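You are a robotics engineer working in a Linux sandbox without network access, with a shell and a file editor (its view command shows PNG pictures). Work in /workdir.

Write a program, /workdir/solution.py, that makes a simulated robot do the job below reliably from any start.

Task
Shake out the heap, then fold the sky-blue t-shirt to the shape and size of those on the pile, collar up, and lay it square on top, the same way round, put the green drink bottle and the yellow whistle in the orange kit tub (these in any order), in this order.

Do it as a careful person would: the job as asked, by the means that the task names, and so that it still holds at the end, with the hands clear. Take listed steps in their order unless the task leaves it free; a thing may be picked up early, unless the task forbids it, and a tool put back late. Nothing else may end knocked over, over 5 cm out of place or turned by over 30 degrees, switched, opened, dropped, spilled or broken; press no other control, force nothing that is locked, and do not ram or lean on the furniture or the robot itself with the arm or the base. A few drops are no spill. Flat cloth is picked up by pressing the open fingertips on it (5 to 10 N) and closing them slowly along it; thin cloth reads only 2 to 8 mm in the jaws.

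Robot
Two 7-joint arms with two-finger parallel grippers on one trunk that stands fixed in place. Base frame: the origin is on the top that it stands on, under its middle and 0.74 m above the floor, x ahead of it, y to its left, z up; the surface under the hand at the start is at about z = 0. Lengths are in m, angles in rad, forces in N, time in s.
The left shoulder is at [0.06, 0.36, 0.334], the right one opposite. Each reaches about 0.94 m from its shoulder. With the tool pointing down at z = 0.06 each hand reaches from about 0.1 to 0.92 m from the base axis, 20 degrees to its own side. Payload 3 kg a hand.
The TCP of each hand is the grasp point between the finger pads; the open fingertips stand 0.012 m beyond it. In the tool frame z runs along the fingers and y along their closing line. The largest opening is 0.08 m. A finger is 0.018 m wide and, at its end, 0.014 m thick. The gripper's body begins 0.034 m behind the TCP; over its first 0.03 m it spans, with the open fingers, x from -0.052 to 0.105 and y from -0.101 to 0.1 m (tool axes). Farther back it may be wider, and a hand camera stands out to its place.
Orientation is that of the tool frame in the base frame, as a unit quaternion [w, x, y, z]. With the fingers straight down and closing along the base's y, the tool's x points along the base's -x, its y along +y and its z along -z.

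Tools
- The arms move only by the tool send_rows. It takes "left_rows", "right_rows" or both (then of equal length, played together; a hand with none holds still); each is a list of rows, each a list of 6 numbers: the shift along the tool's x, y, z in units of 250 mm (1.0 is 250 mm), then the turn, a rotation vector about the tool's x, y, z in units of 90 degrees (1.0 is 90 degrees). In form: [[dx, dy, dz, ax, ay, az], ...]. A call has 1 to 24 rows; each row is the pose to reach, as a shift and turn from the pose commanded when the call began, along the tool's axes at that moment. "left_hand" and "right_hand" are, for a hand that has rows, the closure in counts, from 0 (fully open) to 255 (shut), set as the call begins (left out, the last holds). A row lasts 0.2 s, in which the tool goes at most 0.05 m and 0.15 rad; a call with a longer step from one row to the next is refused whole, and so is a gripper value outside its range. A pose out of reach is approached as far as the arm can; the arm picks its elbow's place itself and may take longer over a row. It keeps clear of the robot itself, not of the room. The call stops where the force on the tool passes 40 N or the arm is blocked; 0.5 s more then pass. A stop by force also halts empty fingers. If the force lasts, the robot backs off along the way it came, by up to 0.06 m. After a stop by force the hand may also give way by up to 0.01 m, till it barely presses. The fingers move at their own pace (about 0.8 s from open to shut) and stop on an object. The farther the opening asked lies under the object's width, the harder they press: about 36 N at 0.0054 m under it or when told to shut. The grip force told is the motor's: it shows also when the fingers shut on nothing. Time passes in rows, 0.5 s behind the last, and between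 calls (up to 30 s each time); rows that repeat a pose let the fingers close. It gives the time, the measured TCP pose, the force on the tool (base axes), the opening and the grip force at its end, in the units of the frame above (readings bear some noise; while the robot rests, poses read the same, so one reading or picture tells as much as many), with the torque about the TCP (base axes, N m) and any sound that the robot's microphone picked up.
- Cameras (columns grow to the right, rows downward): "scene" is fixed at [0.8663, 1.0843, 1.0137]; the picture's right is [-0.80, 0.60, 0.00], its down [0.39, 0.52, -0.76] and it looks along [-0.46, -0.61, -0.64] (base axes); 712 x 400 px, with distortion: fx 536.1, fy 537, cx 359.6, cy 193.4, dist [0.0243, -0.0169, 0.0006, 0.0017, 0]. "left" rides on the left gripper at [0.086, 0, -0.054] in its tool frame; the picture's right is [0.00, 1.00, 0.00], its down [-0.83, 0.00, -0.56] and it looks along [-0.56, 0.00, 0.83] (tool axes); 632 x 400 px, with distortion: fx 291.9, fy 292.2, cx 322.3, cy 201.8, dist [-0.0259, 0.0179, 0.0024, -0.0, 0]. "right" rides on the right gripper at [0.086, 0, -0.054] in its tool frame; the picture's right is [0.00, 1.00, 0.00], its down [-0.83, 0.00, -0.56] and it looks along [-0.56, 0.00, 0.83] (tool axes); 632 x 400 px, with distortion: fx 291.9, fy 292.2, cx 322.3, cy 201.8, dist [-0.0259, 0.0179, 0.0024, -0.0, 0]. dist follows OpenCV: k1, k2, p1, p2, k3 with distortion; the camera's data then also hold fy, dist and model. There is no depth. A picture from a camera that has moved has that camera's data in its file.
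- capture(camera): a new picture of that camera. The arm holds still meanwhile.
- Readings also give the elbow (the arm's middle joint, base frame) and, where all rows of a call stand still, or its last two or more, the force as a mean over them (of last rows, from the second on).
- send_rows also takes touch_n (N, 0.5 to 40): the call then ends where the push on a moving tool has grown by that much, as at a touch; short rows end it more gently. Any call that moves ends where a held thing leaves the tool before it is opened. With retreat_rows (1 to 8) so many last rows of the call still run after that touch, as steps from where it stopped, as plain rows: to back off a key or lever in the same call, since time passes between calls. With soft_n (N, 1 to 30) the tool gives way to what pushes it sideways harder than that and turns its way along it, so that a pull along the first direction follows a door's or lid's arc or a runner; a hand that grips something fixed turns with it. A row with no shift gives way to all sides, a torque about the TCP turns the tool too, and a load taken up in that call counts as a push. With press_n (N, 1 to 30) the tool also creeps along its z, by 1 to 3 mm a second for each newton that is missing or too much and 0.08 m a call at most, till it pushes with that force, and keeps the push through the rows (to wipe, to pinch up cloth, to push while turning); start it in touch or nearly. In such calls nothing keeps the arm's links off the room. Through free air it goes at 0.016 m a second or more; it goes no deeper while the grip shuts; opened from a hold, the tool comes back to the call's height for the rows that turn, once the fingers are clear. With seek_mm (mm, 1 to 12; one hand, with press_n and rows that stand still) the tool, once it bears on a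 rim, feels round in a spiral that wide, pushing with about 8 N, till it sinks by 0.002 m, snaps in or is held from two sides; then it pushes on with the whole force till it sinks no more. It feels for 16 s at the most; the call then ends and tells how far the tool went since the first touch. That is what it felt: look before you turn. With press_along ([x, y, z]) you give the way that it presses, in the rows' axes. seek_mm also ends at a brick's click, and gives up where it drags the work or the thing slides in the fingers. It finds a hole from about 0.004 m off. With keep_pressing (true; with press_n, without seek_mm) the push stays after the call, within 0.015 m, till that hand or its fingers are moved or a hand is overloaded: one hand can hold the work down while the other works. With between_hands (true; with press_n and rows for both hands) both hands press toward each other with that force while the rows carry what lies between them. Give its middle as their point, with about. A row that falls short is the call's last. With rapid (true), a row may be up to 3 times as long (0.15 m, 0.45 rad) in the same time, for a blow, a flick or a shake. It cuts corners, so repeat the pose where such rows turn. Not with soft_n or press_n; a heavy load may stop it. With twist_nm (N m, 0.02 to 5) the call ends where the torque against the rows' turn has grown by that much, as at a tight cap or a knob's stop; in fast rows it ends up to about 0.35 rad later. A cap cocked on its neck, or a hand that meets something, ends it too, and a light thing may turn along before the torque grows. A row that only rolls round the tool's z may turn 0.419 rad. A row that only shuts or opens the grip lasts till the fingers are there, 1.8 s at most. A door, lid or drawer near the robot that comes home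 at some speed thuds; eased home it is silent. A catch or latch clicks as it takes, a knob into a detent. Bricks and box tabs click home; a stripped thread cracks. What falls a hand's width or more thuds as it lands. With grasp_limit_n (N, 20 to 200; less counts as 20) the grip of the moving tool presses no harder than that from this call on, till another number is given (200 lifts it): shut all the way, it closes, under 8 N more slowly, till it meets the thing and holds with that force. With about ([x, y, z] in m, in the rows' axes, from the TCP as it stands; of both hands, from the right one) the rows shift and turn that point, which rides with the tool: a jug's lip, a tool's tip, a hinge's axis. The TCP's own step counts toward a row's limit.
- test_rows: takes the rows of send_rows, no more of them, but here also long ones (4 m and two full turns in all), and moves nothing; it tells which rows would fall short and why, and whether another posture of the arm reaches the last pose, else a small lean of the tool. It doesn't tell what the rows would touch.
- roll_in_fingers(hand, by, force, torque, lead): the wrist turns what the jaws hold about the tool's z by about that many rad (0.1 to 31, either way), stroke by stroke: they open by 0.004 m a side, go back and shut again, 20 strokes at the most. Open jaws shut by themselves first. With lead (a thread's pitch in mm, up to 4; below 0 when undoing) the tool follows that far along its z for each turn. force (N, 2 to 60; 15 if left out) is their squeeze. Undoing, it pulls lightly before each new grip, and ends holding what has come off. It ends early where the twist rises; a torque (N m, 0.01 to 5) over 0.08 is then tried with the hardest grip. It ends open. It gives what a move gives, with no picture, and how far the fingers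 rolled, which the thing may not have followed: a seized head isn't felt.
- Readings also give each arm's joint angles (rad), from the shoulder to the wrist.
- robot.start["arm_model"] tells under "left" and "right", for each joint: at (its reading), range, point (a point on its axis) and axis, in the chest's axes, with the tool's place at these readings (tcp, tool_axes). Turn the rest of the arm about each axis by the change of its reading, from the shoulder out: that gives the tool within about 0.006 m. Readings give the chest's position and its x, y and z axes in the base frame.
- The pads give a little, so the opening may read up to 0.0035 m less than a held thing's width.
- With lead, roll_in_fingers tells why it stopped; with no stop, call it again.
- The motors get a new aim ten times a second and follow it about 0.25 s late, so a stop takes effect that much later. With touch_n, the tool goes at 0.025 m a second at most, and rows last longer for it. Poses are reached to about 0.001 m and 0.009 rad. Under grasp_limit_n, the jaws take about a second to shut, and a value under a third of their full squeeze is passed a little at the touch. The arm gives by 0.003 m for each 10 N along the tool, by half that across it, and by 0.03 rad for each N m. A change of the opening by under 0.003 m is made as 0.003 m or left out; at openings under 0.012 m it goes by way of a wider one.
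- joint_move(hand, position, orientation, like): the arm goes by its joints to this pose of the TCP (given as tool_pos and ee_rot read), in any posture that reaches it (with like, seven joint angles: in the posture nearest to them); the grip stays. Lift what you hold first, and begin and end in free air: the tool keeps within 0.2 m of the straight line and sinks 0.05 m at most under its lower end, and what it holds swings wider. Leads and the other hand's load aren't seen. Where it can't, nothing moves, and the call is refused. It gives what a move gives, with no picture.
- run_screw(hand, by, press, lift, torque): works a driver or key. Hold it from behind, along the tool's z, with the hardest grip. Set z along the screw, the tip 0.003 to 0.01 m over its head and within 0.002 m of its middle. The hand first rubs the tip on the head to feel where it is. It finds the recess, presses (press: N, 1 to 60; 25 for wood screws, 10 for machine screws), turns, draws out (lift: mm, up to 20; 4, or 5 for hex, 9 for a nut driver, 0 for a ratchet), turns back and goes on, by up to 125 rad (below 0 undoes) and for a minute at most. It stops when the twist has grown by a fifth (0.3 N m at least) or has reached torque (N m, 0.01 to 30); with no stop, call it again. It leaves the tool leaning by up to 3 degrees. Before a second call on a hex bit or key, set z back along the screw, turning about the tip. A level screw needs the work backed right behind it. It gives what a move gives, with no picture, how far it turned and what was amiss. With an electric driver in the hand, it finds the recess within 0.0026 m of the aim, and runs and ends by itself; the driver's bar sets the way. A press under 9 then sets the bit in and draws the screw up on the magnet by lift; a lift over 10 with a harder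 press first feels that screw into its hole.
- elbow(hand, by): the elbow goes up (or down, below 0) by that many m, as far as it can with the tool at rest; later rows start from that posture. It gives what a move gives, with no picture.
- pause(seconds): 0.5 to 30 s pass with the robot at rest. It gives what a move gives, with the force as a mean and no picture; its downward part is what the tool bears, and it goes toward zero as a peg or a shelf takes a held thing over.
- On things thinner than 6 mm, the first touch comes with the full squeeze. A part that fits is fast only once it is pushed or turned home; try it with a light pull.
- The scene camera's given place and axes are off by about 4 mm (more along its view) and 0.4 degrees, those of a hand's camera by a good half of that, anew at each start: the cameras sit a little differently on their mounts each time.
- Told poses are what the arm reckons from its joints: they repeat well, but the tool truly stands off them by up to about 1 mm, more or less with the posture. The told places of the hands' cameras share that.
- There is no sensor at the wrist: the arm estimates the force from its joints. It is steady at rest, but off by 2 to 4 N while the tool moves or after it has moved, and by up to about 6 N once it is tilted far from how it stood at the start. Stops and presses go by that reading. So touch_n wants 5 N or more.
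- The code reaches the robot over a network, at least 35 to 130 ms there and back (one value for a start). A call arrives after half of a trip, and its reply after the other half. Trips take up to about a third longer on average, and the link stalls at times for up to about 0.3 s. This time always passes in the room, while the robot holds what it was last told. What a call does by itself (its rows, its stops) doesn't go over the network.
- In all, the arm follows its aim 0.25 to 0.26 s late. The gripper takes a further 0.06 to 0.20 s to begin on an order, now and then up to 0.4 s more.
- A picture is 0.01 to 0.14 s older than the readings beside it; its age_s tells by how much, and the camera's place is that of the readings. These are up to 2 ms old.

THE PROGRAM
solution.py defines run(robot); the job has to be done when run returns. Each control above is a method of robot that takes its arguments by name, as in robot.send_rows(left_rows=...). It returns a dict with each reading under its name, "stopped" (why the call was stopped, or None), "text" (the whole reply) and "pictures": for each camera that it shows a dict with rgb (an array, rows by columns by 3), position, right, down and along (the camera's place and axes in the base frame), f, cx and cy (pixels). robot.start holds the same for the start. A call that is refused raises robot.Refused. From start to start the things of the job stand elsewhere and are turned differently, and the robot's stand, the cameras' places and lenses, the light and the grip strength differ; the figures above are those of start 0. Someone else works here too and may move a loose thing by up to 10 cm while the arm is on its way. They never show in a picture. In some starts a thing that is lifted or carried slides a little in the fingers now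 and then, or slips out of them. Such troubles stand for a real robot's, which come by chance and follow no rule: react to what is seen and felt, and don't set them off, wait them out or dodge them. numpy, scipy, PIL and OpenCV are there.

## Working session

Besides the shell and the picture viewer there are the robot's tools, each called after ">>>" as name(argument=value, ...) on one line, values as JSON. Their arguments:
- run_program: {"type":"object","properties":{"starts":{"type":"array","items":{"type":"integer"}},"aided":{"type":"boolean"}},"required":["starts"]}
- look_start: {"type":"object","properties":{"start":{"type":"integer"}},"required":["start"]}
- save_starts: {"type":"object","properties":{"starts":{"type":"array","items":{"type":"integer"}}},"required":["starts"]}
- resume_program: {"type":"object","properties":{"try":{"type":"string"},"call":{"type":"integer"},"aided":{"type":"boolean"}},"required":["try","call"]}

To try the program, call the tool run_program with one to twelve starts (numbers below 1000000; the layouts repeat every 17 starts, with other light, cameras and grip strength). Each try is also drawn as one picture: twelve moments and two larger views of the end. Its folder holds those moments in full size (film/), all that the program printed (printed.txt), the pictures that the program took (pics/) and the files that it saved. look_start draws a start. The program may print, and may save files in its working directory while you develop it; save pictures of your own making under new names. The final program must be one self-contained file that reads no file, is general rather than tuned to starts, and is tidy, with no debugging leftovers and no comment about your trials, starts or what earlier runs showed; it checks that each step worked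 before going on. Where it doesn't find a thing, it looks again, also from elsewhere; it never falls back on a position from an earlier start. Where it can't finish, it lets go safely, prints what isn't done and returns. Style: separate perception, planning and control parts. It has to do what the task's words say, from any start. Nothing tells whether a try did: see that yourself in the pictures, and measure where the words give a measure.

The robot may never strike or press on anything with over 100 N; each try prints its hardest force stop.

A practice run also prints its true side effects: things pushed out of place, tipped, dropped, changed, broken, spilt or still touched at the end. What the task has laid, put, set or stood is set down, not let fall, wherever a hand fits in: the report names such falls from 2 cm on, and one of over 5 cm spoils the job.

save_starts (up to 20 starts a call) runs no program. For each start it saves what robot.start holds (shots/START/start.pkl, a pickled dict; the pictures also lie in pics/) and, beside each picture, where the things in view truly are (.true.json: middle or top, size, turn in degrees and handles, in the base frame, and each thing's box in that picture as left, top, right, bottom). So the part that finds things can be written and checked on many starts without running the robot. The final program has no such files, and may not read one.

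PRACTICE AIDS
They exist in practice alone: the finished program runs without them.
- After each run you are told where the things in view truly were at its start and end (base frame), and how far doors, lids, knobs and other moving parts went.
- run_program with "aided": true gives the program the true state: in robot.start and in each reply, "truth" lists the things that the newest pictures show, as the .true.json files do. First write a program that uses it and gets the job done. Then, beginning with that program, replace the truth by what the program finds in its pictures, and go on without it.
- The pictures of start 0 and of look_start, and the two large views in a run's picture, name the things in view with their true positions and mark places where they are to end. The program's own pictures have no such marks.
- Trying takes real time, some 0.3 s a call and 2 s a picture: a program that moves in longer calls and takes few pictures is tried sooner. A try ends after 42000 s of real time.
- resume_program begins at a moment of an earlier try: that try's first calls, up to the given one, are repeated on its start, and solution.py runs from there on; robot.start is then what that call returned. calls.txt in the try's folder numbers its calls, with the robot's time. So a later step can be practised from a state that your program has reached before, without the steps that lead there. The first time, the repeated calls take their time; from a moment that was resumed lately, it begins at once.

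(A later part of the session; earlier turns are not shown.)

```bash
cd /workdir/dev; cat src/4_planning.py
```

```text
# =============================================================================
# Planning
# =============================================================================
# A hand's way is an array of waypoints (x, y, z, yaw, pitch). Yaw is the heading, square to the
# closing line and away from the camera; pitch tips the fingers toward the heading.

SAFE_Z = 0.19               # clears the standing bottle
UP = np.array([0, 0, 0.09, 0, 0])       # from a waypoint to where the hand hovers over it
PINCH_Z = TIP + 0.0015      # the fingertips bear on one layer of cloth, but never on the bare table
PINCH_GAP = 0.034           # opening for a pinch at a single edge
THICK_GAP = 0.045           # ... at a folded one
HEAP_GAP = 0.05             # ... and in the heap
CORNER_DEPTHS = (0.03, 0.045, 0.022)    # how far in from a corner to pinch, by the number of misses
PINCH_OUTSIDE = 0.003       # the outer finger comes down this far outside the edge
LIGHT_GIVE, FIRM_GIVE = 0.0017, 0.003   # the arm gives like a spring: these make about 6 and 10 N
FOLD_SLACK = 0.007          # cloth that a fold's bend takes up
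COMB_HEIGHT = 0.005
COMB_GAP = 0.018
COMB_LENGTH = 0.04
FLAP_COMB, FLAP_CLIMB = 0.035, 0.008    # the stroke that lays out the edge of a side, and how far it rises
FLAP_LAYERS = (2, 3)        # of cloth under the first and the second side, where they land
LAY_LEAD = 0.03             # how far a shirt is dragged as it is trailed down
LAY_END_Z = TIP + COMB_HEIGHT + LAYER
WIDEST_SPAN, WIDEST_LANDING = 0.56, 0.45        # between two hands that shake the shirt out
SIDE_ARC, CROSS_ARC = 0.95, 0.8
SIDE_BEND = 0.008           # what the bend of a folded side adds to the width
CROSS_CREASE = 0.258        # from the collar; taking the fold in the fingers rolls it back from there
CLOSE_PITCHES = (0.1, 0.17, 0.24)       # keep the wrists of two facing hands apart; the least that does is used
CARRY_PITCH = 0.3           # ... and when they are high up
CARRY_GAP = 0.04            # opening for a pinch at the last fold
CARRY_HANG = 0.225          # how far the folded shirt hangs down from the hands
CARRY_BEFORE = 0.035        # the collar falls away from the hands by that much as it lands
CARRY_SHORT = 0.021         # the fold falls out of the fingers that far beyond them
CARRY_END_Z, CARRY_SPEED = 0.026, 0.16
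PILE_SPARE = 0.05
LAY_SPEED, FOLD_SPEED = 0.3, 0.2
FACING, ABREAST, ANY_TURN = (0.0,), (np.pi / 2, -np.pi / 2), (0.0, 0.5, -0.5, 1.0, -1.0)

# A way to trail the shirt down, in the frame in which it comes to lie: where the hands hold it,
# which way they travel, and how far it hangs down from them.
Lay = namedtuple("Lay", "holds travel hang")
HEM_HOLD = HEM_HALF - PINCH_GAP + PINCH_OUTSIDE
HEM_LAY = Lay(np.array([[-HEM_HOLD, CORNER_INSET], [HEM_HOLD, CORNER_INSET]]), np.array([0, -1]), 0.43)
SLEEVE_LAY = Lay(np.array([[-0.215, 0.3], [0.215, 0.3]]), np.array([0, 1]), 0.32)
SIDE_LAYS = {side: Lay(np.array([[side * HEM_HOLD, CORNER_INSET], [side * HEM_HOLD, 0.28]]), np.array([side, 0]), 0.38)
             for side in (-1, 1)}


def waypoint(point, z, yaw, pitch=0.0):
    return np.array([point[0], point[1], z, yaw, pitch])


def pinch_depth(gap=PINCH_GAP):
    """How far inside the edge the cloth is held after a pinch."""
    return gap - PINCH_OUTSIDE


def reach_margin(hand, points, spare=0.0):
    """How far inside the hand's reach the points are; `spare` is what leaning the hand may add."""
    points = np.asarray(points)[..., :2]
    own, foreign = (np.linalg.norm(points - SHOULDER[h], axis=-1) for h in (hand, other(hand)))
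    free = np.min([own - REACH[0], REACH[1] - own, foreign - SHOULDER_ROOM], axis=0) + spare
    return np.minimum(free, np.linalg.norm(points, axis=-1) - TRUNK_ROOM)


def arm_clearance(hand, point, obstacle):
    """How far an obstacle stays from the upper part of the arm whose hand is at a point."""
    arm, offset = 0.7 * (point - SHOULDER[hand]), obstacle - SHOULDER[hand]
    nearest = np.clip((offset * arm).sum(-1) / (arm * arm).sum(-1), 0, 1)[..., None] * arm
    return np.linalg.norm(offset - nearest, axis=-1)


def pair_margin(left, right, spare=0.0, clearance=LOW_CLEARANCE):
    """Margin for both hands to be at their points at once, without the arms meeting."""
    apart = np.linalg.norm(left - right, axis=-1)
    uncrossed = left[..., 1] - right[..., 1] + np.interp(apart, [0.15, 0.28], [-0.07, 0.06])
    return np.min([reach_margin("left", left, spare), reach_margin("right", right, spare), uncrossed,
                   arm_clearance("left", left, right) - clearance,
                   arm_clearance("right", right, left) - clearance], axis=0)


def shared(first, second):
    """Two points, in their order, each under the hand that takes it."""
    hands = HANDS if pair_margin(first, second, 0.02) >= pair_margin(second, first, 0.02) else HANDS[::-1]
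    return dict(zip(hands, (first, second)))


def within_wrist(hand, way):
    """The way with its yaws unwrapped and placed best in the wrist's range, and the margin left."""
    way = np.array(way, float)
    way[:, 3] = np.unwrap(way[:, 3])
    offset = way[:, :2] - SHOULDER[hand]
    turn = way[:, 3] - np.unwrap(np.arctan2(offset[:, 1], offset[:, 0])) + SIDE[hand] * 0.83
    shift = -2 * np.pi * np.round((turn.max() + turn.min()) / (4 * np.pi))
    way[:, 3] += shift
    return way, 2.75 - np.abs(turn + shift).max()


def best_heading(table, hand, way, yaws):
    """The way turned by that of the yaws which suits the wrist and the surroundings best."""
    def merit(yaw):
        turned, margin = within_wrist(hand, way + [0, 0, 0, yaw, 0])
        low = [table.hand_clearance(w[:2], w[3]) for w in turned if w[2] < 0.025]
        return min([0.1 * margin, 0.025] + low) - 0.002 * yaws.index(yaw)

    return within_wrist(hand, way + [0, 0, 0, max(yaws, key=merit), 0])[0]


def facing_pair(middle, axis, apart, z, pitch=0.0):
    """Waypoints of two hands that face each other; `axis` is the bearing from right to left."""
    return {hand: waypoint(middle + SIDE[hand] * apart / 2 * toward(axis), z, axis - np.pi * (hand == "left"), pitch)
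            for hand in HANDS}


def pair_ways(table, pairs, turns=FACING):
    """The ways through pairs of waypoints, each hand turned by that of the turns which suits it best."""
    return {hand: best_heading(table, hand, np.array([pair[hand] for pair in pairs]), turns) for hand in HANDS}


def pair_line(points):
    """The middle of the two hands' points, the bearing from right to left, and their distance."""
    span = points["left"] - points["right"]
    return points["right"] + span / 2, np.pi / 2 + wrap(bearing(span) - np.pi / 2), norm(span)


def grasp_margin(table, points, turns):
    """Margin for two hands to pinch at their points, facing each other but for one of the turns."""
    _, axis, apart = pair_line(points)
    margins = [pair_margin(points["left"], points["right"], 0.02), apart - 2 * NARROWEST - 0.01]
    for hand, point in points.items():
        yaws = axis - np.pi * (hand == "left") + np.array(turns)
        margins += [max(table.hand_clearance(point, yaw) for yaw in yaws) + 0.012,
                    table.room(table.finger_room, point) - 0.015]
    return float(min(margins))


def free_turns(points):
    """The turns from facing each other that two hands at their points have room for."""
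    return ANY_TURN if pair_line(points)[2] > 0.24 else FACING


def left_side(frame):
    """The sign of `across` on which the left hand works."""
    return 1.0 if frame.across[1] > 0 else -1.0


def hands_across(frame):
    """The hands in the order in which they work along a frame's `across`."""
    return HANDS[::-int(left_side(frame))]


# --- Where to lay the shirt ---

class Sites:
    """Margins for a frame of one bearing, for many places of its origin at once."""

    GRID = np.stack(np.meshgrid(np.arange(0.12, 0.75, 0.01), np.arange(-0.4, 0.45, 0.01)), -1).reshape(-1, 2)

    def __init__(self, table, angle, origins=GRID):
        self.table, self.angle, self.origins = table, angle, origins
        self.frame = Frame(np.zeros(2), angle)
        self.left = left_side(self.frame)

    def place(self, across, along):
        return self.origins + self.frame.world([across, along])

    def cloth(self, polygon):
        inner = (polygon + polygon.mean(0)) / 2
        points = np.vstack([polygon, along_polygon(polygon, 0.05), along_polygon(inner, 0.08)])
        return np.min([self.table.room(self.table.cloth_room, self.place(*p)) for p in points], axis=0)

    def hand(self, across, along, yaws):
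        return 0.01 + np.max([self.table.hand_clearance(self.place(across, along), self.angle + yaw)
                              for yaw in yaws], axis=0)

    def pair(self, across, along, spare=0.02, clearance=LOW_CLEARANCE):
        left, right = (self.place(SIDE[hand] * self.left * across, along) for hand in HANDS)
        return pair_margin(left, right, spare, clearance)

    def facing(self, along):
        """Two hands that face each other across the folded shirt, down at the table."""
        return np.min([self.pair(NARROWEST, along)]
                      + [self.hand(s * NARROWEST, along, [s * np.pi / 2]) for s in (-1, 1)], axis=0)

    def hem(self):
        """Two hands abreast at the corners of the hem."""
        return np.min([self.pair(HEM_HOLD, CORNER_INSET)]
                      + [self.hand(s * 0.145, CORNER_INSET, [0, np.pi]) for s in (-1, 1)], axis=0)

    def side(self):
        """Two hands at the hem corner and the armpit of the side that is the easier to take."""
        margins = []
        for lay in SIDE_LAYS.values():
            corner, armpit = (self.place(*hold) for hold in lay.holds)
            margins.append(np.min([np.maximum(pair_margin(corner, armpit), pair_margin(armpit, corner))]
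                                  + [self.hand(*hold, [0, np.pi]) for hold in lay.holds], axis=0))
        return np.max(margins, axis=0)

    def lay(self, lay, hands):
        """The hands on their way as they trail the shirt down."""
        holds = dict(zip(hands, lay.holds))
        stations = ((0, 0.04, LOW_CLEARANCE), (lay.hang / 2, 0.06, HIGH_CLEARANCE),
                    (lay.hang + LAY_LEAD, 0.06, HIGH_CLEARANCE))
        return np.min([pair_margin(*(self.place(*holds[hand] - back * lay.travel) for hand in HANDS), spare, clearance)
                       for back, spare, clearance in stations], axis=0)

    def shaking(self, lay, hands):
        """A shirt is shaken out to lie here, so that it can be taken by its hem or by a side next."""
        margins = [self.lay(lay, hands), self.hem(), self.side(), self.cloth(rectangle(0.17, -0.02, 0.3))]
        margins += [self.hand(*hold, np.arange(4) * np.pi / 2) for hold in lay.holds]
        return np.minimum(np.min(margins, axis=0), 0.03)

    def folding(self):
        """The least margin over all that the hands do to lay a shirt here and fold it."""
        margins = [self.cloth(SHIRT_OUTLINE), self.hem(), self.lay(HEM_LAY, hands_across(self.frame)),
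                   self.facing(0.385), self.facing(-0.01)]
        for s in (-1, 1):
            hems = np.array([self.place(s * across, 0.015) for across in (0.145, 0.01)])
            sleeves = np.array([self.place(s * across, 0.32) for across in (0.215, -0.05)])
            margins += [np.maximum(pair_margin(hems, sleeves, 0.02).min(0), pair_margin(sleeves, hems, 0.02).min(0)),
                        self.hand(s * 0.215, 0.32, [0, np.pi])]
        return np.min(margins, axis=0)

    def taking_up(self):
        """The shirt that was folded here is taken by the corners of its fold."""
        return np.minimum(self.cloth(rectangle(0.095, -0.03, 0.19)), self.facing(0.155))

    def stacking(self):
        """Both hands trail a folded shirt onto a pile that has its middle here."""
        ahead = np.minimum(self.place(0, 0.115)[:, 0] - 0.32, self.place(0, -0.15)[:, 0] - 0.26)
        last, first = self.pair(NARROWEST, 0.115, PILE_SPARE, 0.1), self.pair(NARROWEST, -0.15, 0.09, 0.1)
        return np.min([first, last, ahead], axis=0)


def best_site(table, pile, most_turn, margin):
    """The frame, about the pile's way round, where a margin (a function of `Sites`) is widest; and that margin."""
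    choices = []
    for turn in np.radians(np.arange(-most_turn, most_turn + 1, 7.5)):
        sites = Sites(table, wrap(turn + np.pi * (left_side(pile) > 0)))
        margins = margin(sites)
        choices.append((Frame(sites.origins[np.argmax(margins)], sites.angle), margins.max()))
    return max(choices, key=lambda choice: choice[1])


def off_middle(sites):
    return np.linalg.norm(sites.place(0, 0.15) - sites.table.middle, axis=1)


def plan_folding_site(table, pile):
    """Where to fold the shirt, given the frame of the pile as it will stand when the shirt goes onto it."""
    later = table.with_pile(pile)

    def merit(sites):
        margin = np.minimum(sites.folding(), Sites(later, sites.angle).taking_up())
        return np.minimum(margin, 0.03) - 0.01 * off_middle(sites) - 0.005 * abs(np.sin(sites.angle - pile.angle))

    return best_site(table, pile, 60, merit)[0]


def plan_first_site(table, pile):
    """Where to lay the shirt by its sleeves."""
    return best_site(table, pile, 45, lambda sites: sites.shaking(SLEEVE_LAY, hands_across(pile))
                     - 0.05 * off_middle(sites) - 0.02 * abs(np.sin(sites.angle)))[0]


def plan_side_lay(table, pile, hem, sides, front_up):
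    """How to take the shirt by one of the sides and lay it back up, about the pile's way round.

    Returns the side, the hands for hem corner and armpit, the lay and its site; None if there is no way.
    """
    choices = []
    for side in sides:
        lay = SIDE_LAYS[-side if front_up else side]
        for hands in (HANDS, HANDS[::-1]):
            margin = grasp_margin(table, dict(zip(hands, hem.world(SIDE_LAYS[side].holds))), FACING + (np.pi,))
            if margin > -0.02:
                site, room = best_site(table, pile, 60,
                                       lambda sites: sites.shaking(lay, hands) - 0.03 * off_middle(sites))
                choices.append((min(margin, room) + 0.1 * room, side, hands, lay, site))
    return max(choices, key=lambda choice: choice[0])[1:] if choices else None


def plan_lay(table, points, turns, lay, hands, site, apart, end_z):
    """Ways for two hands that take cloth at their points, shake it out and trail it flat onto a site.

    `apart` is their distance before and after the stretch. The stages: pinch, lift, stretch, shake and lay.
    """
    middle, first, span = pair_line(points)
    end, last, _ = pair_line(dict(zip(hands, site.world(lay.holds))))
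    run = site.world(lay.travel * (lay.hang + LAY_LEAD)) - site.origin
    over, top = end - 0.7 * run, lay.hang + 0.06
    # A hand that is beside the other forearm rises past it only as the two turn away from there.
    low = top if pair_margin(points["left"], points["right"], 0.1, HIGH_CLEARANCE - 0.02) > 0 else 0.24
    lift = [facing_pair(middle, first, span, 0.12), facing_pair(middle, first, apart[0], low - 0.04)]
    lift += [facing_pair(middle + t * (over - middle), first + t * (last - first), apart[0], low + t * (top - low))
             for t in np.linspace(0, 1, 2 + int(abs(last - first) / 0.3))[1:]]
    shake = [facing_pair(over, last, apart[1], top + rise) for rise in (0.09, -0.01, 0.08, 0.0)]
    trail = [facing_pair(end - back * run, last, min(apart[1], WIDEST_LANDING), z)
             for back, z in ((1, lay.hang + 0.03), (0.1, end_z + 0.04), (0, end_z))]
    stages = [[facing_pair(middle, first, span, TIP)], lift, [facing_pair(over, last, apart[1], top)], shake + trail]
    ways = pair_ways(table, [pair for stage in stages for pair in stage], turns)
    ends = np.cumsum([len(stage) for stage in stages])
    return [{hand: way[end - len(stage):end] for hand, way in ways.items()} for stage, end in zip(stages, ends)]


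def narrowed(ways, apart):
    """The ways of two hands, brought no farther apart than that."""
    span = ways["left"][:, :2] - ways["right"][:, :2]
    excess = span * np.maximum(1 - apart / np.linalg.norm(span, axis=1, keepdims=True), 0) / 2
    return {hand: way - SIDE[hand] * np.pad(excess, ((0, 0), (0, 3))) for hand, way in ways.items()}


# --- Heap, folds and carry ---

def corner_grasp(table, corner, depth):
    """Where to pinch at a corner: that far in, or farther where it hangs over the table's edge."""
    points = corner.point + (depth + np.arange(0, 0.1, 0.01))[:, None] * corner.inward
    return points[np.argmax((table.within(points, 0.02) == points).all(1))]


def plan_heap_drag(table, corners, depth):
    """One hand draws the heap by one of the corners to where both can take it: the margin, hand and way."""
    t = np.linspace(0, 1, 14)[:, None]
    heights = np.r_[TIP, np.full(len(t) - 2, 0.07), 0.03]
    ends = [np.array([x, y]) for x in np.arange(0.32, 0.53, 0.05) for y in np.arange(-0.2, 0.21, 0.04)]
    choices = []
    for corner in corners:
        start = corner_grasp(table, corner, depth)
        hand = choose_hand(start)

        def merit(track):
            behind = np.linalg.norm(track - track[-1], axis=1)
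            tails = [track[np.argmin(np.abs(behind - length))] for length in (0.3, 0.43)]
            grasps = [grasp_margin(table, shared(tail, track[-1]), FACING) for tail in tails]
            return (min(*grasps, 0.02, reach_margin(hand, track, 0.06).min())
                    + 0.1 * np.minimum(table.room(table.cloth_room, track[2:]), 0.14).mean()
                    + 0.1 * min(*table.room(table.cloth_room, np.array(tails + [track[-1]])), 0.16))

        track = max((start + t * (end - start) + np.sin(np.pi * t) * bow * toward(bearing(end - start) + np.pi / 2)
                     for end in ends for bow in (-0.12, -0.06, 0, 0.06, 0.12)), key=merit)
        yaws = [bearing(corner.inward) + flip + turn
                for turn in (0, 0.4, -0.4, 0.8, -0.8, 1.2, -1.2) for flip in (0, np.pi)]
        way = best_heading(table, hand, np.array([waypoint(p, z, 0.0) for p, z in zip(track, heights)]), yaws)
        margin = min(reach_margin(hand, start, 0.03), table.hand_clearance(start, way[0, 3]) + 0.01, 0.03)
        choices.append((margin, hand, way))
    return max(choices, key=lambda choice: choice[0] - 0.02 * norm(choice[2][0, :2] - table.middle))


def fold_arc(start, end, height, land_z, count):
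    """Waypoints (yaw still zero) that turn a flap over without pulling at the cloth under it."""
    t = np.linspace(0, 1, count + 1)
    z = TIP + LAYER + height * (1 - np.abs(2 * t - 1) ** 1.5) + t * (land_z - TIP - LAYER)
    return np.array([waypoint(start + s * (end - start), h, 0.0) for s, h in zip(t, z)])


def plan_side_fold(table, frame, side, edges, crease, layers):
    """Ways that fold one side in at across = side * crease; `edges` are its hem and sleeve points."""
    ways = {}
    for (hand, edge), facing in zip(shared(*edges).items(), (0.0, np.pi)):
        across, along = frame.local(edge)
        flap = side * across - pinch_depth() - crease
        start, end = (frame.world([side * u, along]) for u in (crease + flap, crease - flap + FOLD_SLACK))
        arc = fold_arc(start, end, SIDE_ARC * flap, TIP + COMB_HEIGHT + layers * LAYER, 8)
        ways[hand] = best_heading(table, hand, arc, [frame.angle + facing, frame.angle + facing + np.pi])
    return ways


def plan_cross_fold(frame, edges, crease, pitch):
    """Ways that fold the collar end over at along = crease; `edges` are the two shoulder points."""
    ways = {}
    for hand, edge in zip(hands_across(frame), edges):
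        across, along = frame.local(edge)
        flap = along - pinch_depth(THICK_GAP) - crease
        start, end = (frame.world([across, v]) for v in (crease + flap, crease - flap + 2.5 * FOLD_SLACK))
        arc = fold_arc(start, end, CROSS_ARC * flap, TIP + COMB_HEIGHT + 4 * LAYER, 14)
        ways[hand] = within_wrist(hand, arc + [0, 0, 0, frame.angle + np.sign(across) * np.pi / 2, pitch])[0]
    return ways


def plan_carry(table, package, edges, pile, pitch):
    """Ways that take the folded shirt by the two `edges` of its fold, hang it, and trail it onto the pile."""
    hands = hands_across(pile.frame)
    holds = package.local(edges) - [0, pinch_depth(CARRY_GAP)]
    middle, first, apart = pair_line(dict(zip(hands, package.world(holds))))
    landed = pile.frame.world(holds)
    last = pair_line(dict(zip(hands, landed)))[1]
    fold = Frame(pile.frame.world([holds[:, 0].mean(), pile.size[1] / 2]), bearing(landed[1] - landed[0]) + np.pi / 2)
    start, top = -pile.size[1] - CARRY_BEFORE, PILE_TOP + CARRY_HANG + 0.03
    up, over = middle - 0.08 * package.along, fold.world([0, start])
    pairs = [facing_pair(middle, first, apart, TIP, pitch),
             facing_pair(middle - 0.015 * package.along, first, apart, 0.06, pitch)]
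    pairs += [facing_pair(up + t * (over - up), first + t * (last - first), apart, top, CARRY_PITCH)
              for t in (0, 0.33, 0.67, 1)]
    pairs += [facing_pair(fold.world([0, along]), last, apart, PILE_TOP + z, CARRY_PITCH) for along, z in
              ((start, CARRY_HANG - 0.005), (-CARRY_SHORT - 0.015, CARRY_END_Z + 0.014), (-CARRY_SHORT, CARRY_END_Z))]
    return pair_ways(table, pairs)


def plan_unfoldings(table, collar):
    """Hands and ways, best first, that lift the folded shirt by its collar, shake it open and trail it down."""
    spots = Sites.GRID
    room = np.minimum(table.room(table.cloth_room, spots), 0.24)
    spot = spots[np.argmax(room - 0.3 * np.linalg.norm(spots - table.middle, axis=1))]
    top, choices = PILE_TOP + SHIRT_LENGTH, []
    for hand in HANDS:
        start, end = (spot + [0, SIDE[hand] * run] for run in (-0.14, 0.16))
        stations = [(collar, TIP), (collar, 0.14), ((collar + spot) / 2, top - 0.08), (start, top)]
        stations += [(start, top + rise) for rise in (0.09, -0.01, 0.08, -0.07)] + [(end, 0.05)]
        for yaw in np.arange(4) * np.pi / 2:
            way, margin = within_wrist(hand, [waypoint(point, z, yaw) for point, z in stations])
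            choices.append((min(0.1 * margin, reach_margin(hand, way, 0.06).min()) + 0.005 * np.cos(yaw), hand, way))
    return [choice[1:] for choice in sorted(choices, key=lambda choice: -choice[0])]


# --- The pile's board ---

def plan_pile_shift(table, pile):
    """The least shift (across, along) of the pile's board that brings it well within reach of both hands."""
    shifts = np.stack(np.meshgrid(np.arange(-25, 26), np.arange(-45, 46)), -1).reshape(-1, 2) * 0.01
    sites = Sites(table, pile.angle, pile.world(shifts))
    margin = sites.stacking()
    if margin[len(shifts) // 2] > -0.02:
        return np.zeros(2)
    for point in along_polygon(centred_rectangle(PILE_BOARD), 0.04):
        fresh = (np.abs(shifts + point) > PILE_BOARD / 2 + 0.04).any(1)
        margin = np.minimum(margin, np.where(fresh, table.room(table.cloth_room, sites.place(*point)), 1))
    cost = np.abs(shifts) @ [1, 1.5] + 0.05 * (shifts != 0).sum(1) - 10 * np.minimum(margin, 0)
    return shifts[np.argmin(cost)]


def plan_push(pile, step):
    """The hand and its way (start, end) that pushes the board by a step across or along, with open fingers."""
    direction = unit(pile.world(step) - pile.origin)
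    edge = pile.origin - direction * (np.abs(unit(step)) @ PILE_BOARD / 2 + 0.01)
    track = edge + np.array([[-0.022], [norm(step)]]) * direction
    hand = min(HANDS, key=lambda hand: norm(pile.origin - SHOULDER[hand]))
    aside = toward(bearing(direction) + np.pi / 2)
    if reach_margin(hand, track[0]) < 0:
        track += 0.03 * np.sign(aside @ (edge - SHOULDER[hand])) * aside
    # The hand leans away from the pile, if the wrist allows with its camera uppermost.
    for yaw, pitch in ((bearing(-direction), -0.5), (bearing(direction), 0.3)):
        z = 0.0025 + TIP * np.cos(pitch) + 0.009 * abs(np.sin(pitch))
        way, margin = within_wrist(hand, [waypoint(point, z, yaw, pitch) for point in track])
        if margin > 0.3:
            break
    return hand, way


# --- The kit ---

def choose_hand(*points):
    return max(HANDS, key=lambda hand: min(reach_margin(hand, point) for point in points))


def plan_parking(table, bottle, tub, keep_off):
    """A free place for the bottle, far from where the shirt is handled."""
    spots = table.xy[table.of("table") & table.on_table]
    margins = [table.room(table.cloth_room, spots) - 0.065, table.room(table.hand_room, spots) - 0.11,
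               spots[:, 0] - 0.2]
    margins += [np.linalg.norm(spots - point, axis=1) - distance for point, distance in keep_off]
    merits = [np.minimum(np.min(margins + [reach_margin(hand, spots) - 0.01], axis=0), 0.015)
              + min(reach_margin(hand, bottle, 0.02), 0) + 0.01 * (hand == choose_hand(tub)) for hand in HANDS]
    return spots[np.argmax(np.max(merits, axis=0) + 0.15 * np.abs(spots[:, 1] - table.middle[1]))]


def any_way_round(point):
    return [Frame(point, k * np.pi / 4) for k in range(8)]


def tub_places(tub, item, whistle):
    """Frames for a thing in the tub: the whistle goes into a corner, the bottle clear of it."""
    if whistle is None:
        return [Frame(tub.world([u * 0.017, v * 0.034]), tub.angle + np.pi * (v < 0)) for u in (-1, 1) for v in (-1, 1)]
    u, v = np.where(tub.local(whistle) < 0, -1, 1)
    if item.round:
        return [Frame(tub.world([-u * 0.006, -v * 0.028]), angle) for angle in np.arange(12) * np.pi / 6]
    return [Frame(tub.world([-u * 0.001, -v * 0.004]), bearing(tub.world([-u * 0.38, v * 0.92]) - tub.origin))]


def finger_clearance(tub, grasp, opening):
    """How far the open fingers stay from the tub's wall as they come down."""
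    fingers = grasp[:2] + np.array([[-1], [1]]) * (opening / 2 + 0.01) * toward(grasp[3] + np.pi / 2)
    return np.linalg.norm(np.maximum(np.abs(tub.local(fingers)) - TUB_SIZE / 2, 0), axis=1).min() - 0.017


def plan_transfers(table, tub, item, opening, places):
    """Ways to take a thing to one of the places, best first: (hand, grasp and release waypoints)."""
    low, choices = item.z < TUB_RIM, []
    for hand in HANDS:
        for turn in np.arange(0, 8, 1 if item.round else 4) * np.pi / 4:
            for place in places:
                yaw, swing = item.frame.angle + turn, wrap(place.angle - item.frame.angle)
                way, margin = within_wrist(hand, [waypoint(item.frame.origin, item.z, yaw),
                                                  waypoint(place.origin, item.z, yaw + swing)])
                merit = min(0.1 * margin, reach_margin(hand, way).min(), 0.03)
                merit += 0.002 * sum(np.cos(w[3] - bearing(w[:2] - SHOULDER[hand])) for w in way)
                if low:
                    merit += 0.2 * min(table.hand_clearance(way[0, :2], way[0, 3]), 0.01) - 0.025 * abs(np.sin(turn))
                    merit += 5 * min(finger_clearance(tub, way[0], opening), 0)
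                choices.append((merit, hand, way))
    return [choice[1:] for choice in sorted(choices, key=lambda choice: -choice[0])]
```

```bash
cd /workdir/dev; cat src/1_perception.py src/2_map.py
```

```text
# =============================================================================
# Perception
# =============================================================================

# Where the open fingers show in a hand camera (normalised image coordinates, right half).
FINGER_IN_VIEW = np.array([[0.31, 0.19], [0.66, 0.19], [1.2, 0.70], [1.2, 0.9], [0.45, 0.9], [0.31, 0.58]])
FINGERTIP_IN_VIEW = np.array([0.46, 0.3])

# Materials by log(R/G) and log(B/G), both relative to the table's colour.
MATERIALS = {
    "table": lambda r, b: (np.abs(r) < 0.09) & (np.abs(b) < 0.13) & (r + 0.6 * b < 0.095),
    "white": lambda r, b: (r + 0.6 * b > 0.11) & (r > 0) & (r < 0.2) & (b > 0.03) & (b < 0.32),
    "shirt": lambda r, b: (b - r > 0.36) & (r < -0.1) & (b > 0.1),
    "wood": lambda r, b: (r > 0.1) & (r < 0.47) & (b < 0.05) & (b > -0.45),
    "orange": lambda r, b: (r > 0.47) & (b < -0.22),
    "yellow": lambda r, b: (r > 0.02) & (r < 0.40) & (b < -0.52),
    "green": lambda r, b: (r < -0.3) & (b < -0.25),
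}


class View:
    """A picture of a hand camera, with the camera's model and its colour cast taken out."""

    def __init__(self, picture, cast=None):
        self.origin = np.array(picture["position"], float)
        u, _, vt = np.linalg.svd(np.array([picture[k] for k in ("right", "down", "along")], float))
        self.axes = u @ vt
        self.focal = np.array([picture["f"], picture.get("fy", picture["f"])])
        self.centre = np.array([picture["cx"], picture["cy"]])
        self.distortion = np.array(picture.get("dist", [0] * 5), float)
        self.rgb = cv2.GaussianBlur(np.asarray(picture["rgb"], np.float32), (0, 0), 0.8)
        clear = np.ones(self.rgb.shape[:2], np.uint8)
        for side in (-1, 1):
            cv2.fillPoly(clear, [np.int32(FINGER_IN_VIEW * [side, 1] * self.focal + self.centre)], 0)
        self.clear = clear
        self.cast = self._table_colour() if cast is None else cast

    def _table_colour(self):
        """The commonest colour of the surface in front of the robot, as log(R/G) and log(B/G)."""
        top = TopView(self, (0.40, self.origin[1] / 2), (0.24, 0.32), 0.0, 0.006, cast=np.zeros(2))
        colours = np.column_stack([top.red[top.seen], top.blue[top.seen]])
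        cast = np.median(colours, axis=0)
        for radius in (0.2, 0.08):
            cast = np.median(colours[np.linalg.norm(colours - cast, axis=1) < radius], axis=0)
        return cast

    def project(self, points):
        """Pixels of points; those behind the camera fall far outside the picture."""
        local = (np.asarray(points, float) - self.origin) @ self.axes.T
        x, y = (local[..., k] / np.maximum(local[..., 2], 1e-3) for k in (0, 1))
        k1, k2, p1, p2, k3 = self.distortion
        r2 = np.minimum(x * x + y * y, 2.5)
        gain = 1 + r2 * (k1 + r2 * (k2 + r2 * k3))
        bent = np.stack([x * gain + 2 * p1 * x * y + p2 * (r2 + 2 * x * x),
                         y * gain + p1 * (r2 + 2 * y * y) + 2 * p2 * x * y], -1)
        return np.where(local[..., 2:] > 0.01, bent * self.focal + self.centre, -1e4)

    def top(self, centre, half, z=0.0, cell=0.0015):
        return TopView(self, centre, (half, half), z, cell, self.cast)


class TopView:
    """A picture laid onto the level plane at height z; rows run along x, columns along y."""

    def __init__(self, view, centre, half, z, cell, cast):
        self.cell, self.z = cell, z
        self.corner = np.asarray(centre, float)[:2] - half
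        shape = np.round(2 * np.asarray(half) / cell).astype(int)
        self.xy = self.corner + cell * np.moveaxis(np.indices(shape), 0, -1)
        pixels = view.project(np.dstack([self.xy, np.full(shape, z)])).astype(np.float32)
        self.seen = cv2.remap(view.clear, pixels, None, cv2.INTER_NEAREST) > 0
        rgb = cv2.remap(view.rgb, pixels, None, cv2.INTER_LINEAR, borderMode=cv2.BORDER_REPLICATE)
        level = np.log(rgb + 6)
        self.glare = rgb.min(-1) > 245
        self.light = level[..., 1]
        self.red = level[..., 0] - self.light - cast[0]
        self.blue = level[..., 2] - self.light - cast[1]

    def mask(self, material):
        return np.where(self.glare, material == "white", MATERIALS[material](self.red, self.blue)) & self.seen

    def any_of(self, materials):
        return np.any([self.mask(material) for material in materials], axis=0)

    def blob(self, mask, least_area, bridge=0.0, smooth=0.003):
        """The mask's chief patch near the middle, with its holes filled; None if it is too small."""
        mask = mask.astype(np.uint8)
        for operation, size in ((cv2.MORPH_OPEN, smooth), (cv2.MORPH_CLOSE, bridge)):
            width = 2 * int(size / self.cell / 2) + 1
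            mask = cv2.morphologyEx(mask, operation, cv2.getStructuringElement(cv2.MORPH_ELLIPSE, (width, width)))
        labels, count = ndimage.label(mask)
        if count == 0:
            return None
        weight = 1 / (1 + (np.linalg.norm(self.xy - self.xy.mean((0, 1)), axis=-1) / 0.1) ** 4)
        patch = ndimage.binary_fill_holes(labels == 1 + np.argmax(np.bincount(labels.ravel(), weight.ravel())[1:]))
        return Blob(self, patch) if patch.sum() * self.cell ** 2 >= least_area else None


class Blob:
    """A patch of a top view, with its outline running counter-clockwise."""

    SPACING = 0.002

    def __init__(self, top, patch):
        self.top, self.patch = top, patch
        self.points = top.xy[patch]
        self.area = len(self.points) * top.cell ** 2
        self.centre = self.points.mean(0)
        contours, _ = cv2.findContours(patch.astype(np.uint8), cv2.RETR_EXTERNAL, cv2.CHAIN_APPROX_NONE)
        edge = top.corner + top.cell * max(contours, key=len)[:, 0, ::-1].astype(float)
        if cv2.contourArea(np.float32(edge), oriented=True) < 0:
            edge = edge[::-1]
        self.outline = along_polygon(ndimage.gaussian_filter1d(edge, 1.0, axis=0, mode="wrap"), self.SPACING)
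        self.whole = not (patch & ~ndimage.binary_erosion(top.seen, iterations=2)).any()

    def covers(self, points):
        cells = np.round((np.atleast_2d(points) - self.top.corner) / self.top.cell).astype(int)
        inside = ((cells >= 0) & (cells < self.patch.shape)).all(1)
        return inside & self.patch[tuple(np.where(inside[:, None], cells, 0).T)]

    def extreme(self, direction, near, radius):
        """The outline's outermost point in a direction, among those near a place."""
        distance = np.linalg.norm(self.outline - near, axis=1)
        close = self.outline[distance <= max(radius, distance.min())]
        return close[np.argmax(close @ direction)]

    def nearest_inside(self, point, depth):
        """The point nearest to a place, among those that lie at least that far inside the outline."""
        inner = self.top.xy[ndimage.distance_transform_edt(self.patch) * self.top.cell >= depth]
        return inner[np.argmin(np.linalg.norm(inner - point, axis=1))]

    def stretch(self, first, last):
        """The outline from one index round to another."""
        count = len(self.outline)
        return self.outline[np.arange(first, first + (last - first) % count + 1) % count]

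    def corners(self, arm=0.02, least_turn=0.6):
        """Convex corners of the outline: (index, turn, inward direction)."""
        n = int(arm / self.SPACING)
        back, ahead = (np.roll(self.outline, k, 0) - self.outline for k in (n, -n))
        turn = wrap(np.arctan2(ahead[:, 1], ahead[:, 0]) - np.arctan2(-back[:, 1], -back[:, 0]))
        peaks = (turn > least_turn) & (turn == ndimage.maximum_filter1d(turn, 2 * n + 1, mode="wrap"))
        return [(i, turn[i], unit(unit(back[i]) + unit(ahead[i]))) for i in np.flatnonzero(peaks)]


Box = namedtuple("Box", "frame size")       # of a folded shirt: `along` points from the collar to the fold


def fit_box(blob, angle):
    """The rectangle whose sides follow a blob's edges: its frame (at the middle) and its size."""
    for band in (0.03, 0.012, 0.008):
        local = Frame(blob.centre, angle).local(blob.outline)
        low, high = np.percentile(local, [12, 88], axis=0)
        slopes, weights, edges = [], [], np.array([low, high])
        for k in (0, 1):
            inner = np.abs(local[:, 1 - k] - (low + high)[1 - k] / 2) < 0.42 * (high - low)[1 - k]
            for end in (0, 1):
                side = local[inner & (np.abs(local[:, k] - edges[end, k]) < band)]
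                if len(side) > 10:
                    edges[end, k] = np.median(side[:, k])
                    slopes.append(np.polyfit(side[:, 1 - k], side[:, k], 1)[0] * (2 * k - 1))
                    weights.append(len(side) ** 2)
        middle = Frame(blob.centre, angle).world(edges.mean(0))
        angle += np.average(slopes, weights=weights) if slopes else 0.0
    return Frame(middle, wrap(angle)), edges[1] - edges[0]


def bounding_box(blob, angle):
    """Like `fit_box`, but round the blob's outermost points."""
    frame, _ = fit_box(blob, angle)
    low, high = np.percentile(frame.local(blob.outline), [1.5, 98.5], axis=0)
    return Box(frame.shifted(*(low + high) / 2), high - low)


def edge_point(blob, frame, axis, sign, level):
    """The outermost point of a blob along a frame's axis, where the other coordinate is `level`."""
    local = frame.local(blob.points)
    off = np.abs(local[:, 1 - axis] - level)
    row = local[off < off.min() + 0.004]
    point = row.mean(0)
    point[axis] = sign * np.max(sign * row[:, axis])
    return frame.world(point)


def long_axis(blob):
    (_, _), (w, h), degrees = cv2.minAreaRect(np.float32(blob.outline))
    return np.radians(degrees) + (0 if w > h else np.pi / 2)


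# --- The shirt ---

Corner = namedtuple("Corner", "point inward turn")


def find_shirt(view, near, z=0.003):
    top = view.top(near, 0.42, z)
    return top.blob(top.mask("shirt"), 0.008, bridge=0.006)


def cloth_on_fingers(view):
    """Whether the shirt shows round an open fingertip; for a picture in which they point beyond the table."""
    level = np.log(view.rgb + 6)
    cloth = MATERIALS["shirt"](*(level[..., 2 * k] - level[..., 1] - view.cast[k] for k in (0, 1)))
    rays = (np.moveaxis(np.indices(cloth.shape)[::-1], 0, -1) - view.centre) / view.focal
    tips = [np.linalg.norm(rays - FINGERTIP_IN_VIEW * [side, 1], axis=-1) < 0.25 for side in (-1, 1)]
    return max(cloth[tip].mean() for tip in tips) > 0.15


def pale_area(shirt, zone):
    """How much of a zone is paler than the shirt, and neither its cloth nor the table."""
    top = shirt.top
    pale = zone & ~top.mask("shirt") & ~top.mask("table") & (top.light > np.median(top.light[shirt.patch]) + 0.1)
    return ndimage.binary_opening(pale, iterations=2).sum() * top.cell ** 2


def shows_print(shirt, hem):
    """Whether the foot of the white number, which is on the front, shows at its place above the hem."""
    across, along = np.moveaxis(hem.local(shirt.top.xy), -1, 0)
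    return pale_area(shirt, (np.abs(across) < 0.05) & (along > 0.16) & (along < 0.243)) > 1.5e-4


def shirt_corners(shirt):
    return [Corner(shirt.outline[i], inward, min(turn, 1.3)) for i, turn, inward in shirt.corners(0.014, 0.3)]


def farthest_corners(shirt):
    """The two sharp corners that lie farthest apart."""
    corners = shirt_corners(shirt)
    return max(((a, b) for k, a in enumerate(corners) for b in corners[:k]),
               key=lambda pair: norm(pair[0].point - pair[1].point) + 0.025 * (pair[0].turn + pair[1].turn))


def lowest_corner_pairs(shirt, holds):
    """The corner that hung lowest from the two holds, a true one of the shirt, paired with that at each hold."""
    corners, line = shirt_corners(shirt), Frame(holds[0], bearing(holds[1] - holds[0]))
    lowest = max(corners, key=lambda corner: abs(line.local(corner.point)[0]) + 0.025 * corner.turn)
    return [(lowest, min(corners, key=lambda corner: norm(corner.point - hold) - 0.025 * corner.turn))
            for hold in holds]


def find_hem(shirt):
    """A straight edge as long as the hem with cloth behind it: its two corners, or None."""
    outline = shirt.outline
    corners = {i for arm in (0.03, 0.05) for i, _, _ in shirt.corners(arm, 0.65)}
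    best, best_merit = None, 0.0
    for i in corners:
        for j in corners:
            length = norm(outline[j] - outline[i])
            if not 0.27 < length < 0.36:
                continue
            edge = Frame((outline[i] + outline[j]) / 2, bearing(outline[j] - outline[i]) + np.pi / 2)
            bulge = np.abs(edge.local(shirt.stretch(i, j))[:, 1]).max()
            if bulge > 0.035:
                continue
            across, along = np.meshgrid(np.linspace(-0.13, 0.13, 9), np.linspace(0.04, 0.2, 7))
            filled = shirt.covers(edge.world(np.column_stack([across.ravel(), along.ravel()]))).mean()
            beside = shirt.covers(edge.world([[s * 0.2, v] for s in (-1, 1) for v in (0.03, 0.07, 0.11, 0.15)]))
            merit = 2 * filled - 0.6 * beside.mean() - 4 * bulge - 4 * abs(length - 2 * HEM_HALF) - 1.45
            if merit > best_merit:
                best, best_merit = (edge, outline[i], outline[j]), merit
    if best is None:
        return None
    edge = best[0]
    return [shirt.extreme(sign * edge.across - edge.along, corner, 0.03) for sign, corner in zip((-1, 1), best[1:])]


def fuller_side(shirt, hem):
    """The sign of `across` on which more of a sleeve lies out; the other side may be turned under."""
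    across, along = hem.local(shirt.outline).T
    return 1 if np.max(across * (along > 0.2)) > -np.min(across * (along > 0.2)) else -1


def hem_frame(corners):
    return Frame((corners[0] + corners[1]) / 2, bearing(corners[1] - corners[0]) + np.pi / 2)


def find_neck(shirt, near):
    """The neck's notch in the outline, as a frame between its corners that points outward; or None."""
    outline, notches = shirt.outline, []
    hull = np.sort(cv2.convexHull(np.float32(outline), returnPoints=False).ravel())
    for i, j in zip(hull, np.roll(hull, -1)):
        chord = Frame((outline[i] + outline[j]) / 2, bearing(outline[j] - outline[i]) - np.pi / 2)
        depth = -chord.local(shirt.stretch(i, j))[:, 1].min()
        width = norm(outline[j] - outline[i])
        if abs(width - NECK_WIDTH) < 0.02 and depth > 0.006 and norm(chord.origin - near) < 0.08:
            notches.append(chord)
    return min(notches, key=lambda notch: norm(notch.origin - near), default=None)


def fit_flat_shirt(shirt, hem):
    """The frame of a shirt that lies flat, from the middle of the hem through the neck; None if it is not flat."""
    neck = find_neck(shirt, hem.world([0, SHIRT_LENGTH]))
    if neck is None or norm(neck.origin - hem.origin) < SHIRT_LENGTH - 0.024:
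        return None
    frame = Frame(hem.origin, bearing(neck.origin - hem.origin))
    square = all(abs(wrap(end.angle - frame.angle)) < 0.15 for end in (hem, neck))
    body = along_polygon(np.vstack([SHIRT_BODY, SHIRT_BODY[::-1] * [-1, 1]]), 0.01)
    return frame if square and shirt.covers(frame.world(body)).mean() > 0.97 else None


def fit_folded_side(shirt, frame, across):
    """The frame, shifted and turned so that the edge of the side folded in runs at `across`."""
    local = frame.local(shirt.outline)
    edge = local[(np.abs(local[:, 0] - across) < 0.045) & (local[:, 1] > 0.05) & (local[:, 1] < 0.36)]
    if len(edge) < 100:
        return None
    slope, offset = np.polyfit(edge[:, 1], edge[:, 0], 1)
    return Frame(frame.world([offset - across, 0]), frame.angle - slope)


def side_points(table, shirt, frame, side):
    """Where to take one side: at its hem corner, and as near to the tip of its sleeve as there is room."""
    corner = frame.local(shirt.extreme(side * frame.across - frame.along, frame.world([side * HEM_HALF, 0]), 0.06))
    tip = frame.local(shirt.extreme(side * frame.across + 0.2 * frame.along, frame.world([side * 0.2, 0.33]), 0.1))
    hem = edge_point(shirt, frame, 0, side, corner[1] + CORNER_INSET)
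    sleeve = edge_point(shirt, frame, 0, side, tip[1] - CORNER_INSET)
    inward = sleeve - side * np.linspace(0, 0.04, 9)[:, None] * frame.across
    return hem, inward[np.argmax(np.minimum(table.room(table.finger_room, inward), 0.02))]


def end_points(shirt, box):
    """Where two hands take the far end of a shirt whose sides are folded in; None if that end is ragged."""
    half = max(box.size[0] / 2 - 0.017, NARROWEST)

    def shortfall(shift):
        ends = [edge_point(shirt, box.frame, 1, 1, shift + side * (half + 0.004)) for side in (-1, 1)]
        return box.size[1] / 2 - box.frame.local(ends)[:, 1].min()

    shift = min(np.linspace(-0.02, 0.02, 11), key=lambda shift: shortfall(shift) + 0.7 * abs(shift))
    points = np.array([edge_point(shirt, box.frame, 1, 1, shift + side * half) for side in (-1, 1)])
    return points if box.size[1] / 2 - box.frame.local(points)[:, 1].min() < 0.035 else None


# --- The pile ---

PILE_SHADE = np.array([0.006, 0.008])       # the rounded, shaded rim that does not show as white


def pile_patch(top, with_shirt=False):
    """The white cloth of the pile, and if asked the shirt on it."""
    bases = np.min([np.linalg.norm(top.xy - s, axis=-1) for s in SHOULDER.values()], axis=0) < 0.1
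    pale = top.mask("white") & ~bases & (top.light > np.median(top.light[top.mask("table")]) - 0.1)
    return top.blob(pale | (top.mask("shirt") & with_shirt), 0.012, bridge=0.008, smooth=0.009)


def find_pile_middle(view, near):
    """The middle of the pile, whether or not the shirt lies on it."""
    blob = pile_patch(view.top(near, 0.24, PILE_TOP), with_shirt=True)
    return blob.centre if blob is not None and blob.whole else None


def find_pile(view, near):
    """The top shirt of the pile, if it is wholly in view."""
    blob = pile_patch(view.top(near, 0.24, PILE_TOP - 0.012))
    if blob is None or not blob.whole:
        return None
    frame, size = bounding_box(blob, long_axis(blob))
    if not (0.15 < size[0] < 0.24 and 0.18 < size[1] < 0.29):
        return None
    # The neckline shows as a dark seam near one end.
    light = blob.top.light
    seams = np.maximum(cv2.GaussianBlur(light, (0, 0), 7) - cv2.GaussianBlur(light, (0, 0), 1.5), 0)
    across, along = np.moveaxis(frame.local(blob.top.xy), -1, 0)
    middle = (np.abs(across) < 0.05) & ndimage.binary_erosion(blob.patch, iterations=4)
    darkness = [np.mean(seams[middle & (np.abs(along - end * (size[1] / 2 - 0.045)) < 0.035)] ** 2) for end in (-1, 1)]
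    return Box(Frame(frame.origin, wrap(frame.angle + np.pi * (darkness[1] > darkness[0]))), size + PILE_SHADE)


def overhang(shirt, frame):
    """How far any part of a folded shirt sticks out from the rectangle that holds its bulk."""
    points = frame.local(shirt.points)
    low, high = np.percentile(points, [3, 97], axis=0)
    spare = 0.03 / 0.94 * (high - low)
    return max(*(points.max(0) - high - spare), *(low - spare - points.min(0) - [0, COLLAR_RISE]))


def stack_fault(shirt, pile):
    """What is amiss with the folded shirt on the pile, or None."""
    box, top = bounding_box(shirt, pile.frame.angle), shirt.top
    edges = np.percentile(pile.frame.local(shirt.outline), [1.5, 98.5], axis=0)
    on_pile = np.linalg.norm(top.xy - pile.frame.origin, axis=-1) < 0.17
    white = ndimage.binary_opening(top.mask("white"), iterations=2) & on_pile
    uncovered = (white & ~shirt.patch).sum() * top.cell ** 2
    if np.abs(box.size - pile.size).max() > EDGE_TOLERANCE:
        return "it is not of the pile's size"
    if np.abs(edges - [-pile.size / 2, pile.size / 2]).max() > EDGE_TOLERANCE or uncovered > 0.005:
        return "its edges are not over the pile's"
    if overhang(shirt, box.frame) > OVERHANG:
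        return "a part of it sticks out"
    if pale_area(shirt, (np.abs(box.frame.local(top.xy)) < box.size / 2 - 0.03).all(-1)) < 1.5e-4:
        return "its front is not on top"
    return None


# --- The table and what stands on it ---

class TableMap:
    """What covers each cell of the table, and how far each cell is from obstacles."""

    CELL = 0.005
    MIDDLE, HALF = np.array([0.35, 0.0]), np.array([0.6, 1.0])
    KINDS = ("unseen", "other", "table", "shirt", "wood", "white", "orange", "yellow", "green")

    def __init__(self, views):
        tops = [TopView(v, self.MIDDLE, self.HALF, 0.0, self.CELL, v.cast) for v in views]
        self.tops, self.xy = tops, tops[0].xy
        self.kind = np.zeros(self.xy.shape[:2], int)
        nearest = np.full(self.kind.shape, np.inf)
        for view, top in zip(views, tops):
            slant = np.where(top.seen, np.linalg.norm(self.xy - view.origin[:2], axis=-1), np.inf)
            kind = np.ones_like(self.kind)
            for number, name in enumerate(self.KINDS[2:], 2):
                kind[top.mask(name)] = number
            self.kind = np.where(slant < nearest, kind, self.kind)
            nearest = np.minimum(nearest, slant)

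        surface = self.patch(self.of("table"), 0.1)
        if surface is None:
            raise Trouble("the table top is not in view")
        self.low, self.high = self.xy[surface].min(0), self.xy[surface].max(0)
        self.low[0] = min(self.low[0], 0.0)
        self.middle = np.array([0.43, np.clip((self.low[1] + self.high[1]) / 2, -0.06, 0.06)])
        self.on_table = ((self.xy >= self.low) & (self.xy <= self.high)).all(-1)
        self.robot = np.min([np.linalg.norm(self.xy - s, axis=-1) - 0.1 for s in SHOULDER.values()]
                            + [np.linalg.norm(self.xy, axis=-1) - 0.06], axis=0) < 0

        # Whatever stands beside the table may be tall.
        beside = (self.xy[..., 1] < self.low[1] - 0.05) | (self.xy[..., 1] > self.high[1] + 0.05)
        things = self.on_table & ndimage.binary_opening(~self.of("unseen", "table", "shirt"), iterations=2)
        # The hand's body just clears the pile's rounded edge.
        raised = self.on_table & (ndimage.binary_dilation(ndimage.binary_opening(self.of("orange", "green")))
                                  | ndimage.binary_erosion(self.of("white"), iterations=3))
        self.cloth_room = self._distance(things | self.robot | ~self.on_table)
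        self.finger_room = self._distance(things | self.robot | beside)
        self.hand_room = self._distance(raised | self.robot | beside)

    def _distance(self, blocked):
        return (ndimage.distance_transform_edt(~blocked) - ndimage.distance_transform_edt(blocked)) * self.CELL

    def with_pile(self, frame):
        """A copy of the map with the pile standing in that frame as well."""
        board = (np.abs(frame.local(self.xy)) < PILE_BOARD / 2).all(-1)
        later, distance = copy(self), self._distance(board)
        later.cloth_room = np.minimum(self.cloth_room, distance)
        later.hand_room = np.minimum(self.hand_room, distance + 0.01)
        return later

    def of(self, *names):
        return np.isin(self.kind, [self.KINDS.index(name) for name in names])

    def patch(self, mask, least_area):
        labels, count = ndimage.label(ndimage.binary_opening(mask))
        sizes = np.bincount(labels.ravel())[1:] * self.CELL ** 2
        return labels == 1 + np.argmax(sizes) if count and sizes.max() >= least_area else None

    def spot(self, material, least_area):
        """Roughly where a thing of that material is, or None."""
        # A highlight may wash it out in the view that the map is made of there.
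        for mask in [self.of(material)] + [top.mask(material) for top in self.tops]:
            patch = self.patch(mask & self.on_table & ~self.robot, least_area)
            if patch is not None:
                return self.xy[patch].mean(0)
        return None

    def within(self, points, inset):
        """The points, moved in to at least that far from the table's edges."""
        return np.clip(points, self.low + inset, self.high - inset)

    def room(self, field, points):
        cells = np.round((np.asarray(points)[..., :2] - self.xy[0, 0]) / self.CELL).astype(int)
        return field[np.clip(cells[..., 0], 0, field.shape[0] - 1), np.clip(cells[..., 1], 0, field.shape[1] - 1)]

    def hand_clearance(self, points, yaw):
        """How far the body of a hand at table level stays from all that stands higher than it."""
        heading, closing = toward(yaw), toward(yaw + np.pi / 2)
        return np.min([self.room(self.hand_room, points + a * heading + b * closing) - radius
                       for a, b, radius in HAND_BODY], axis=0)
```

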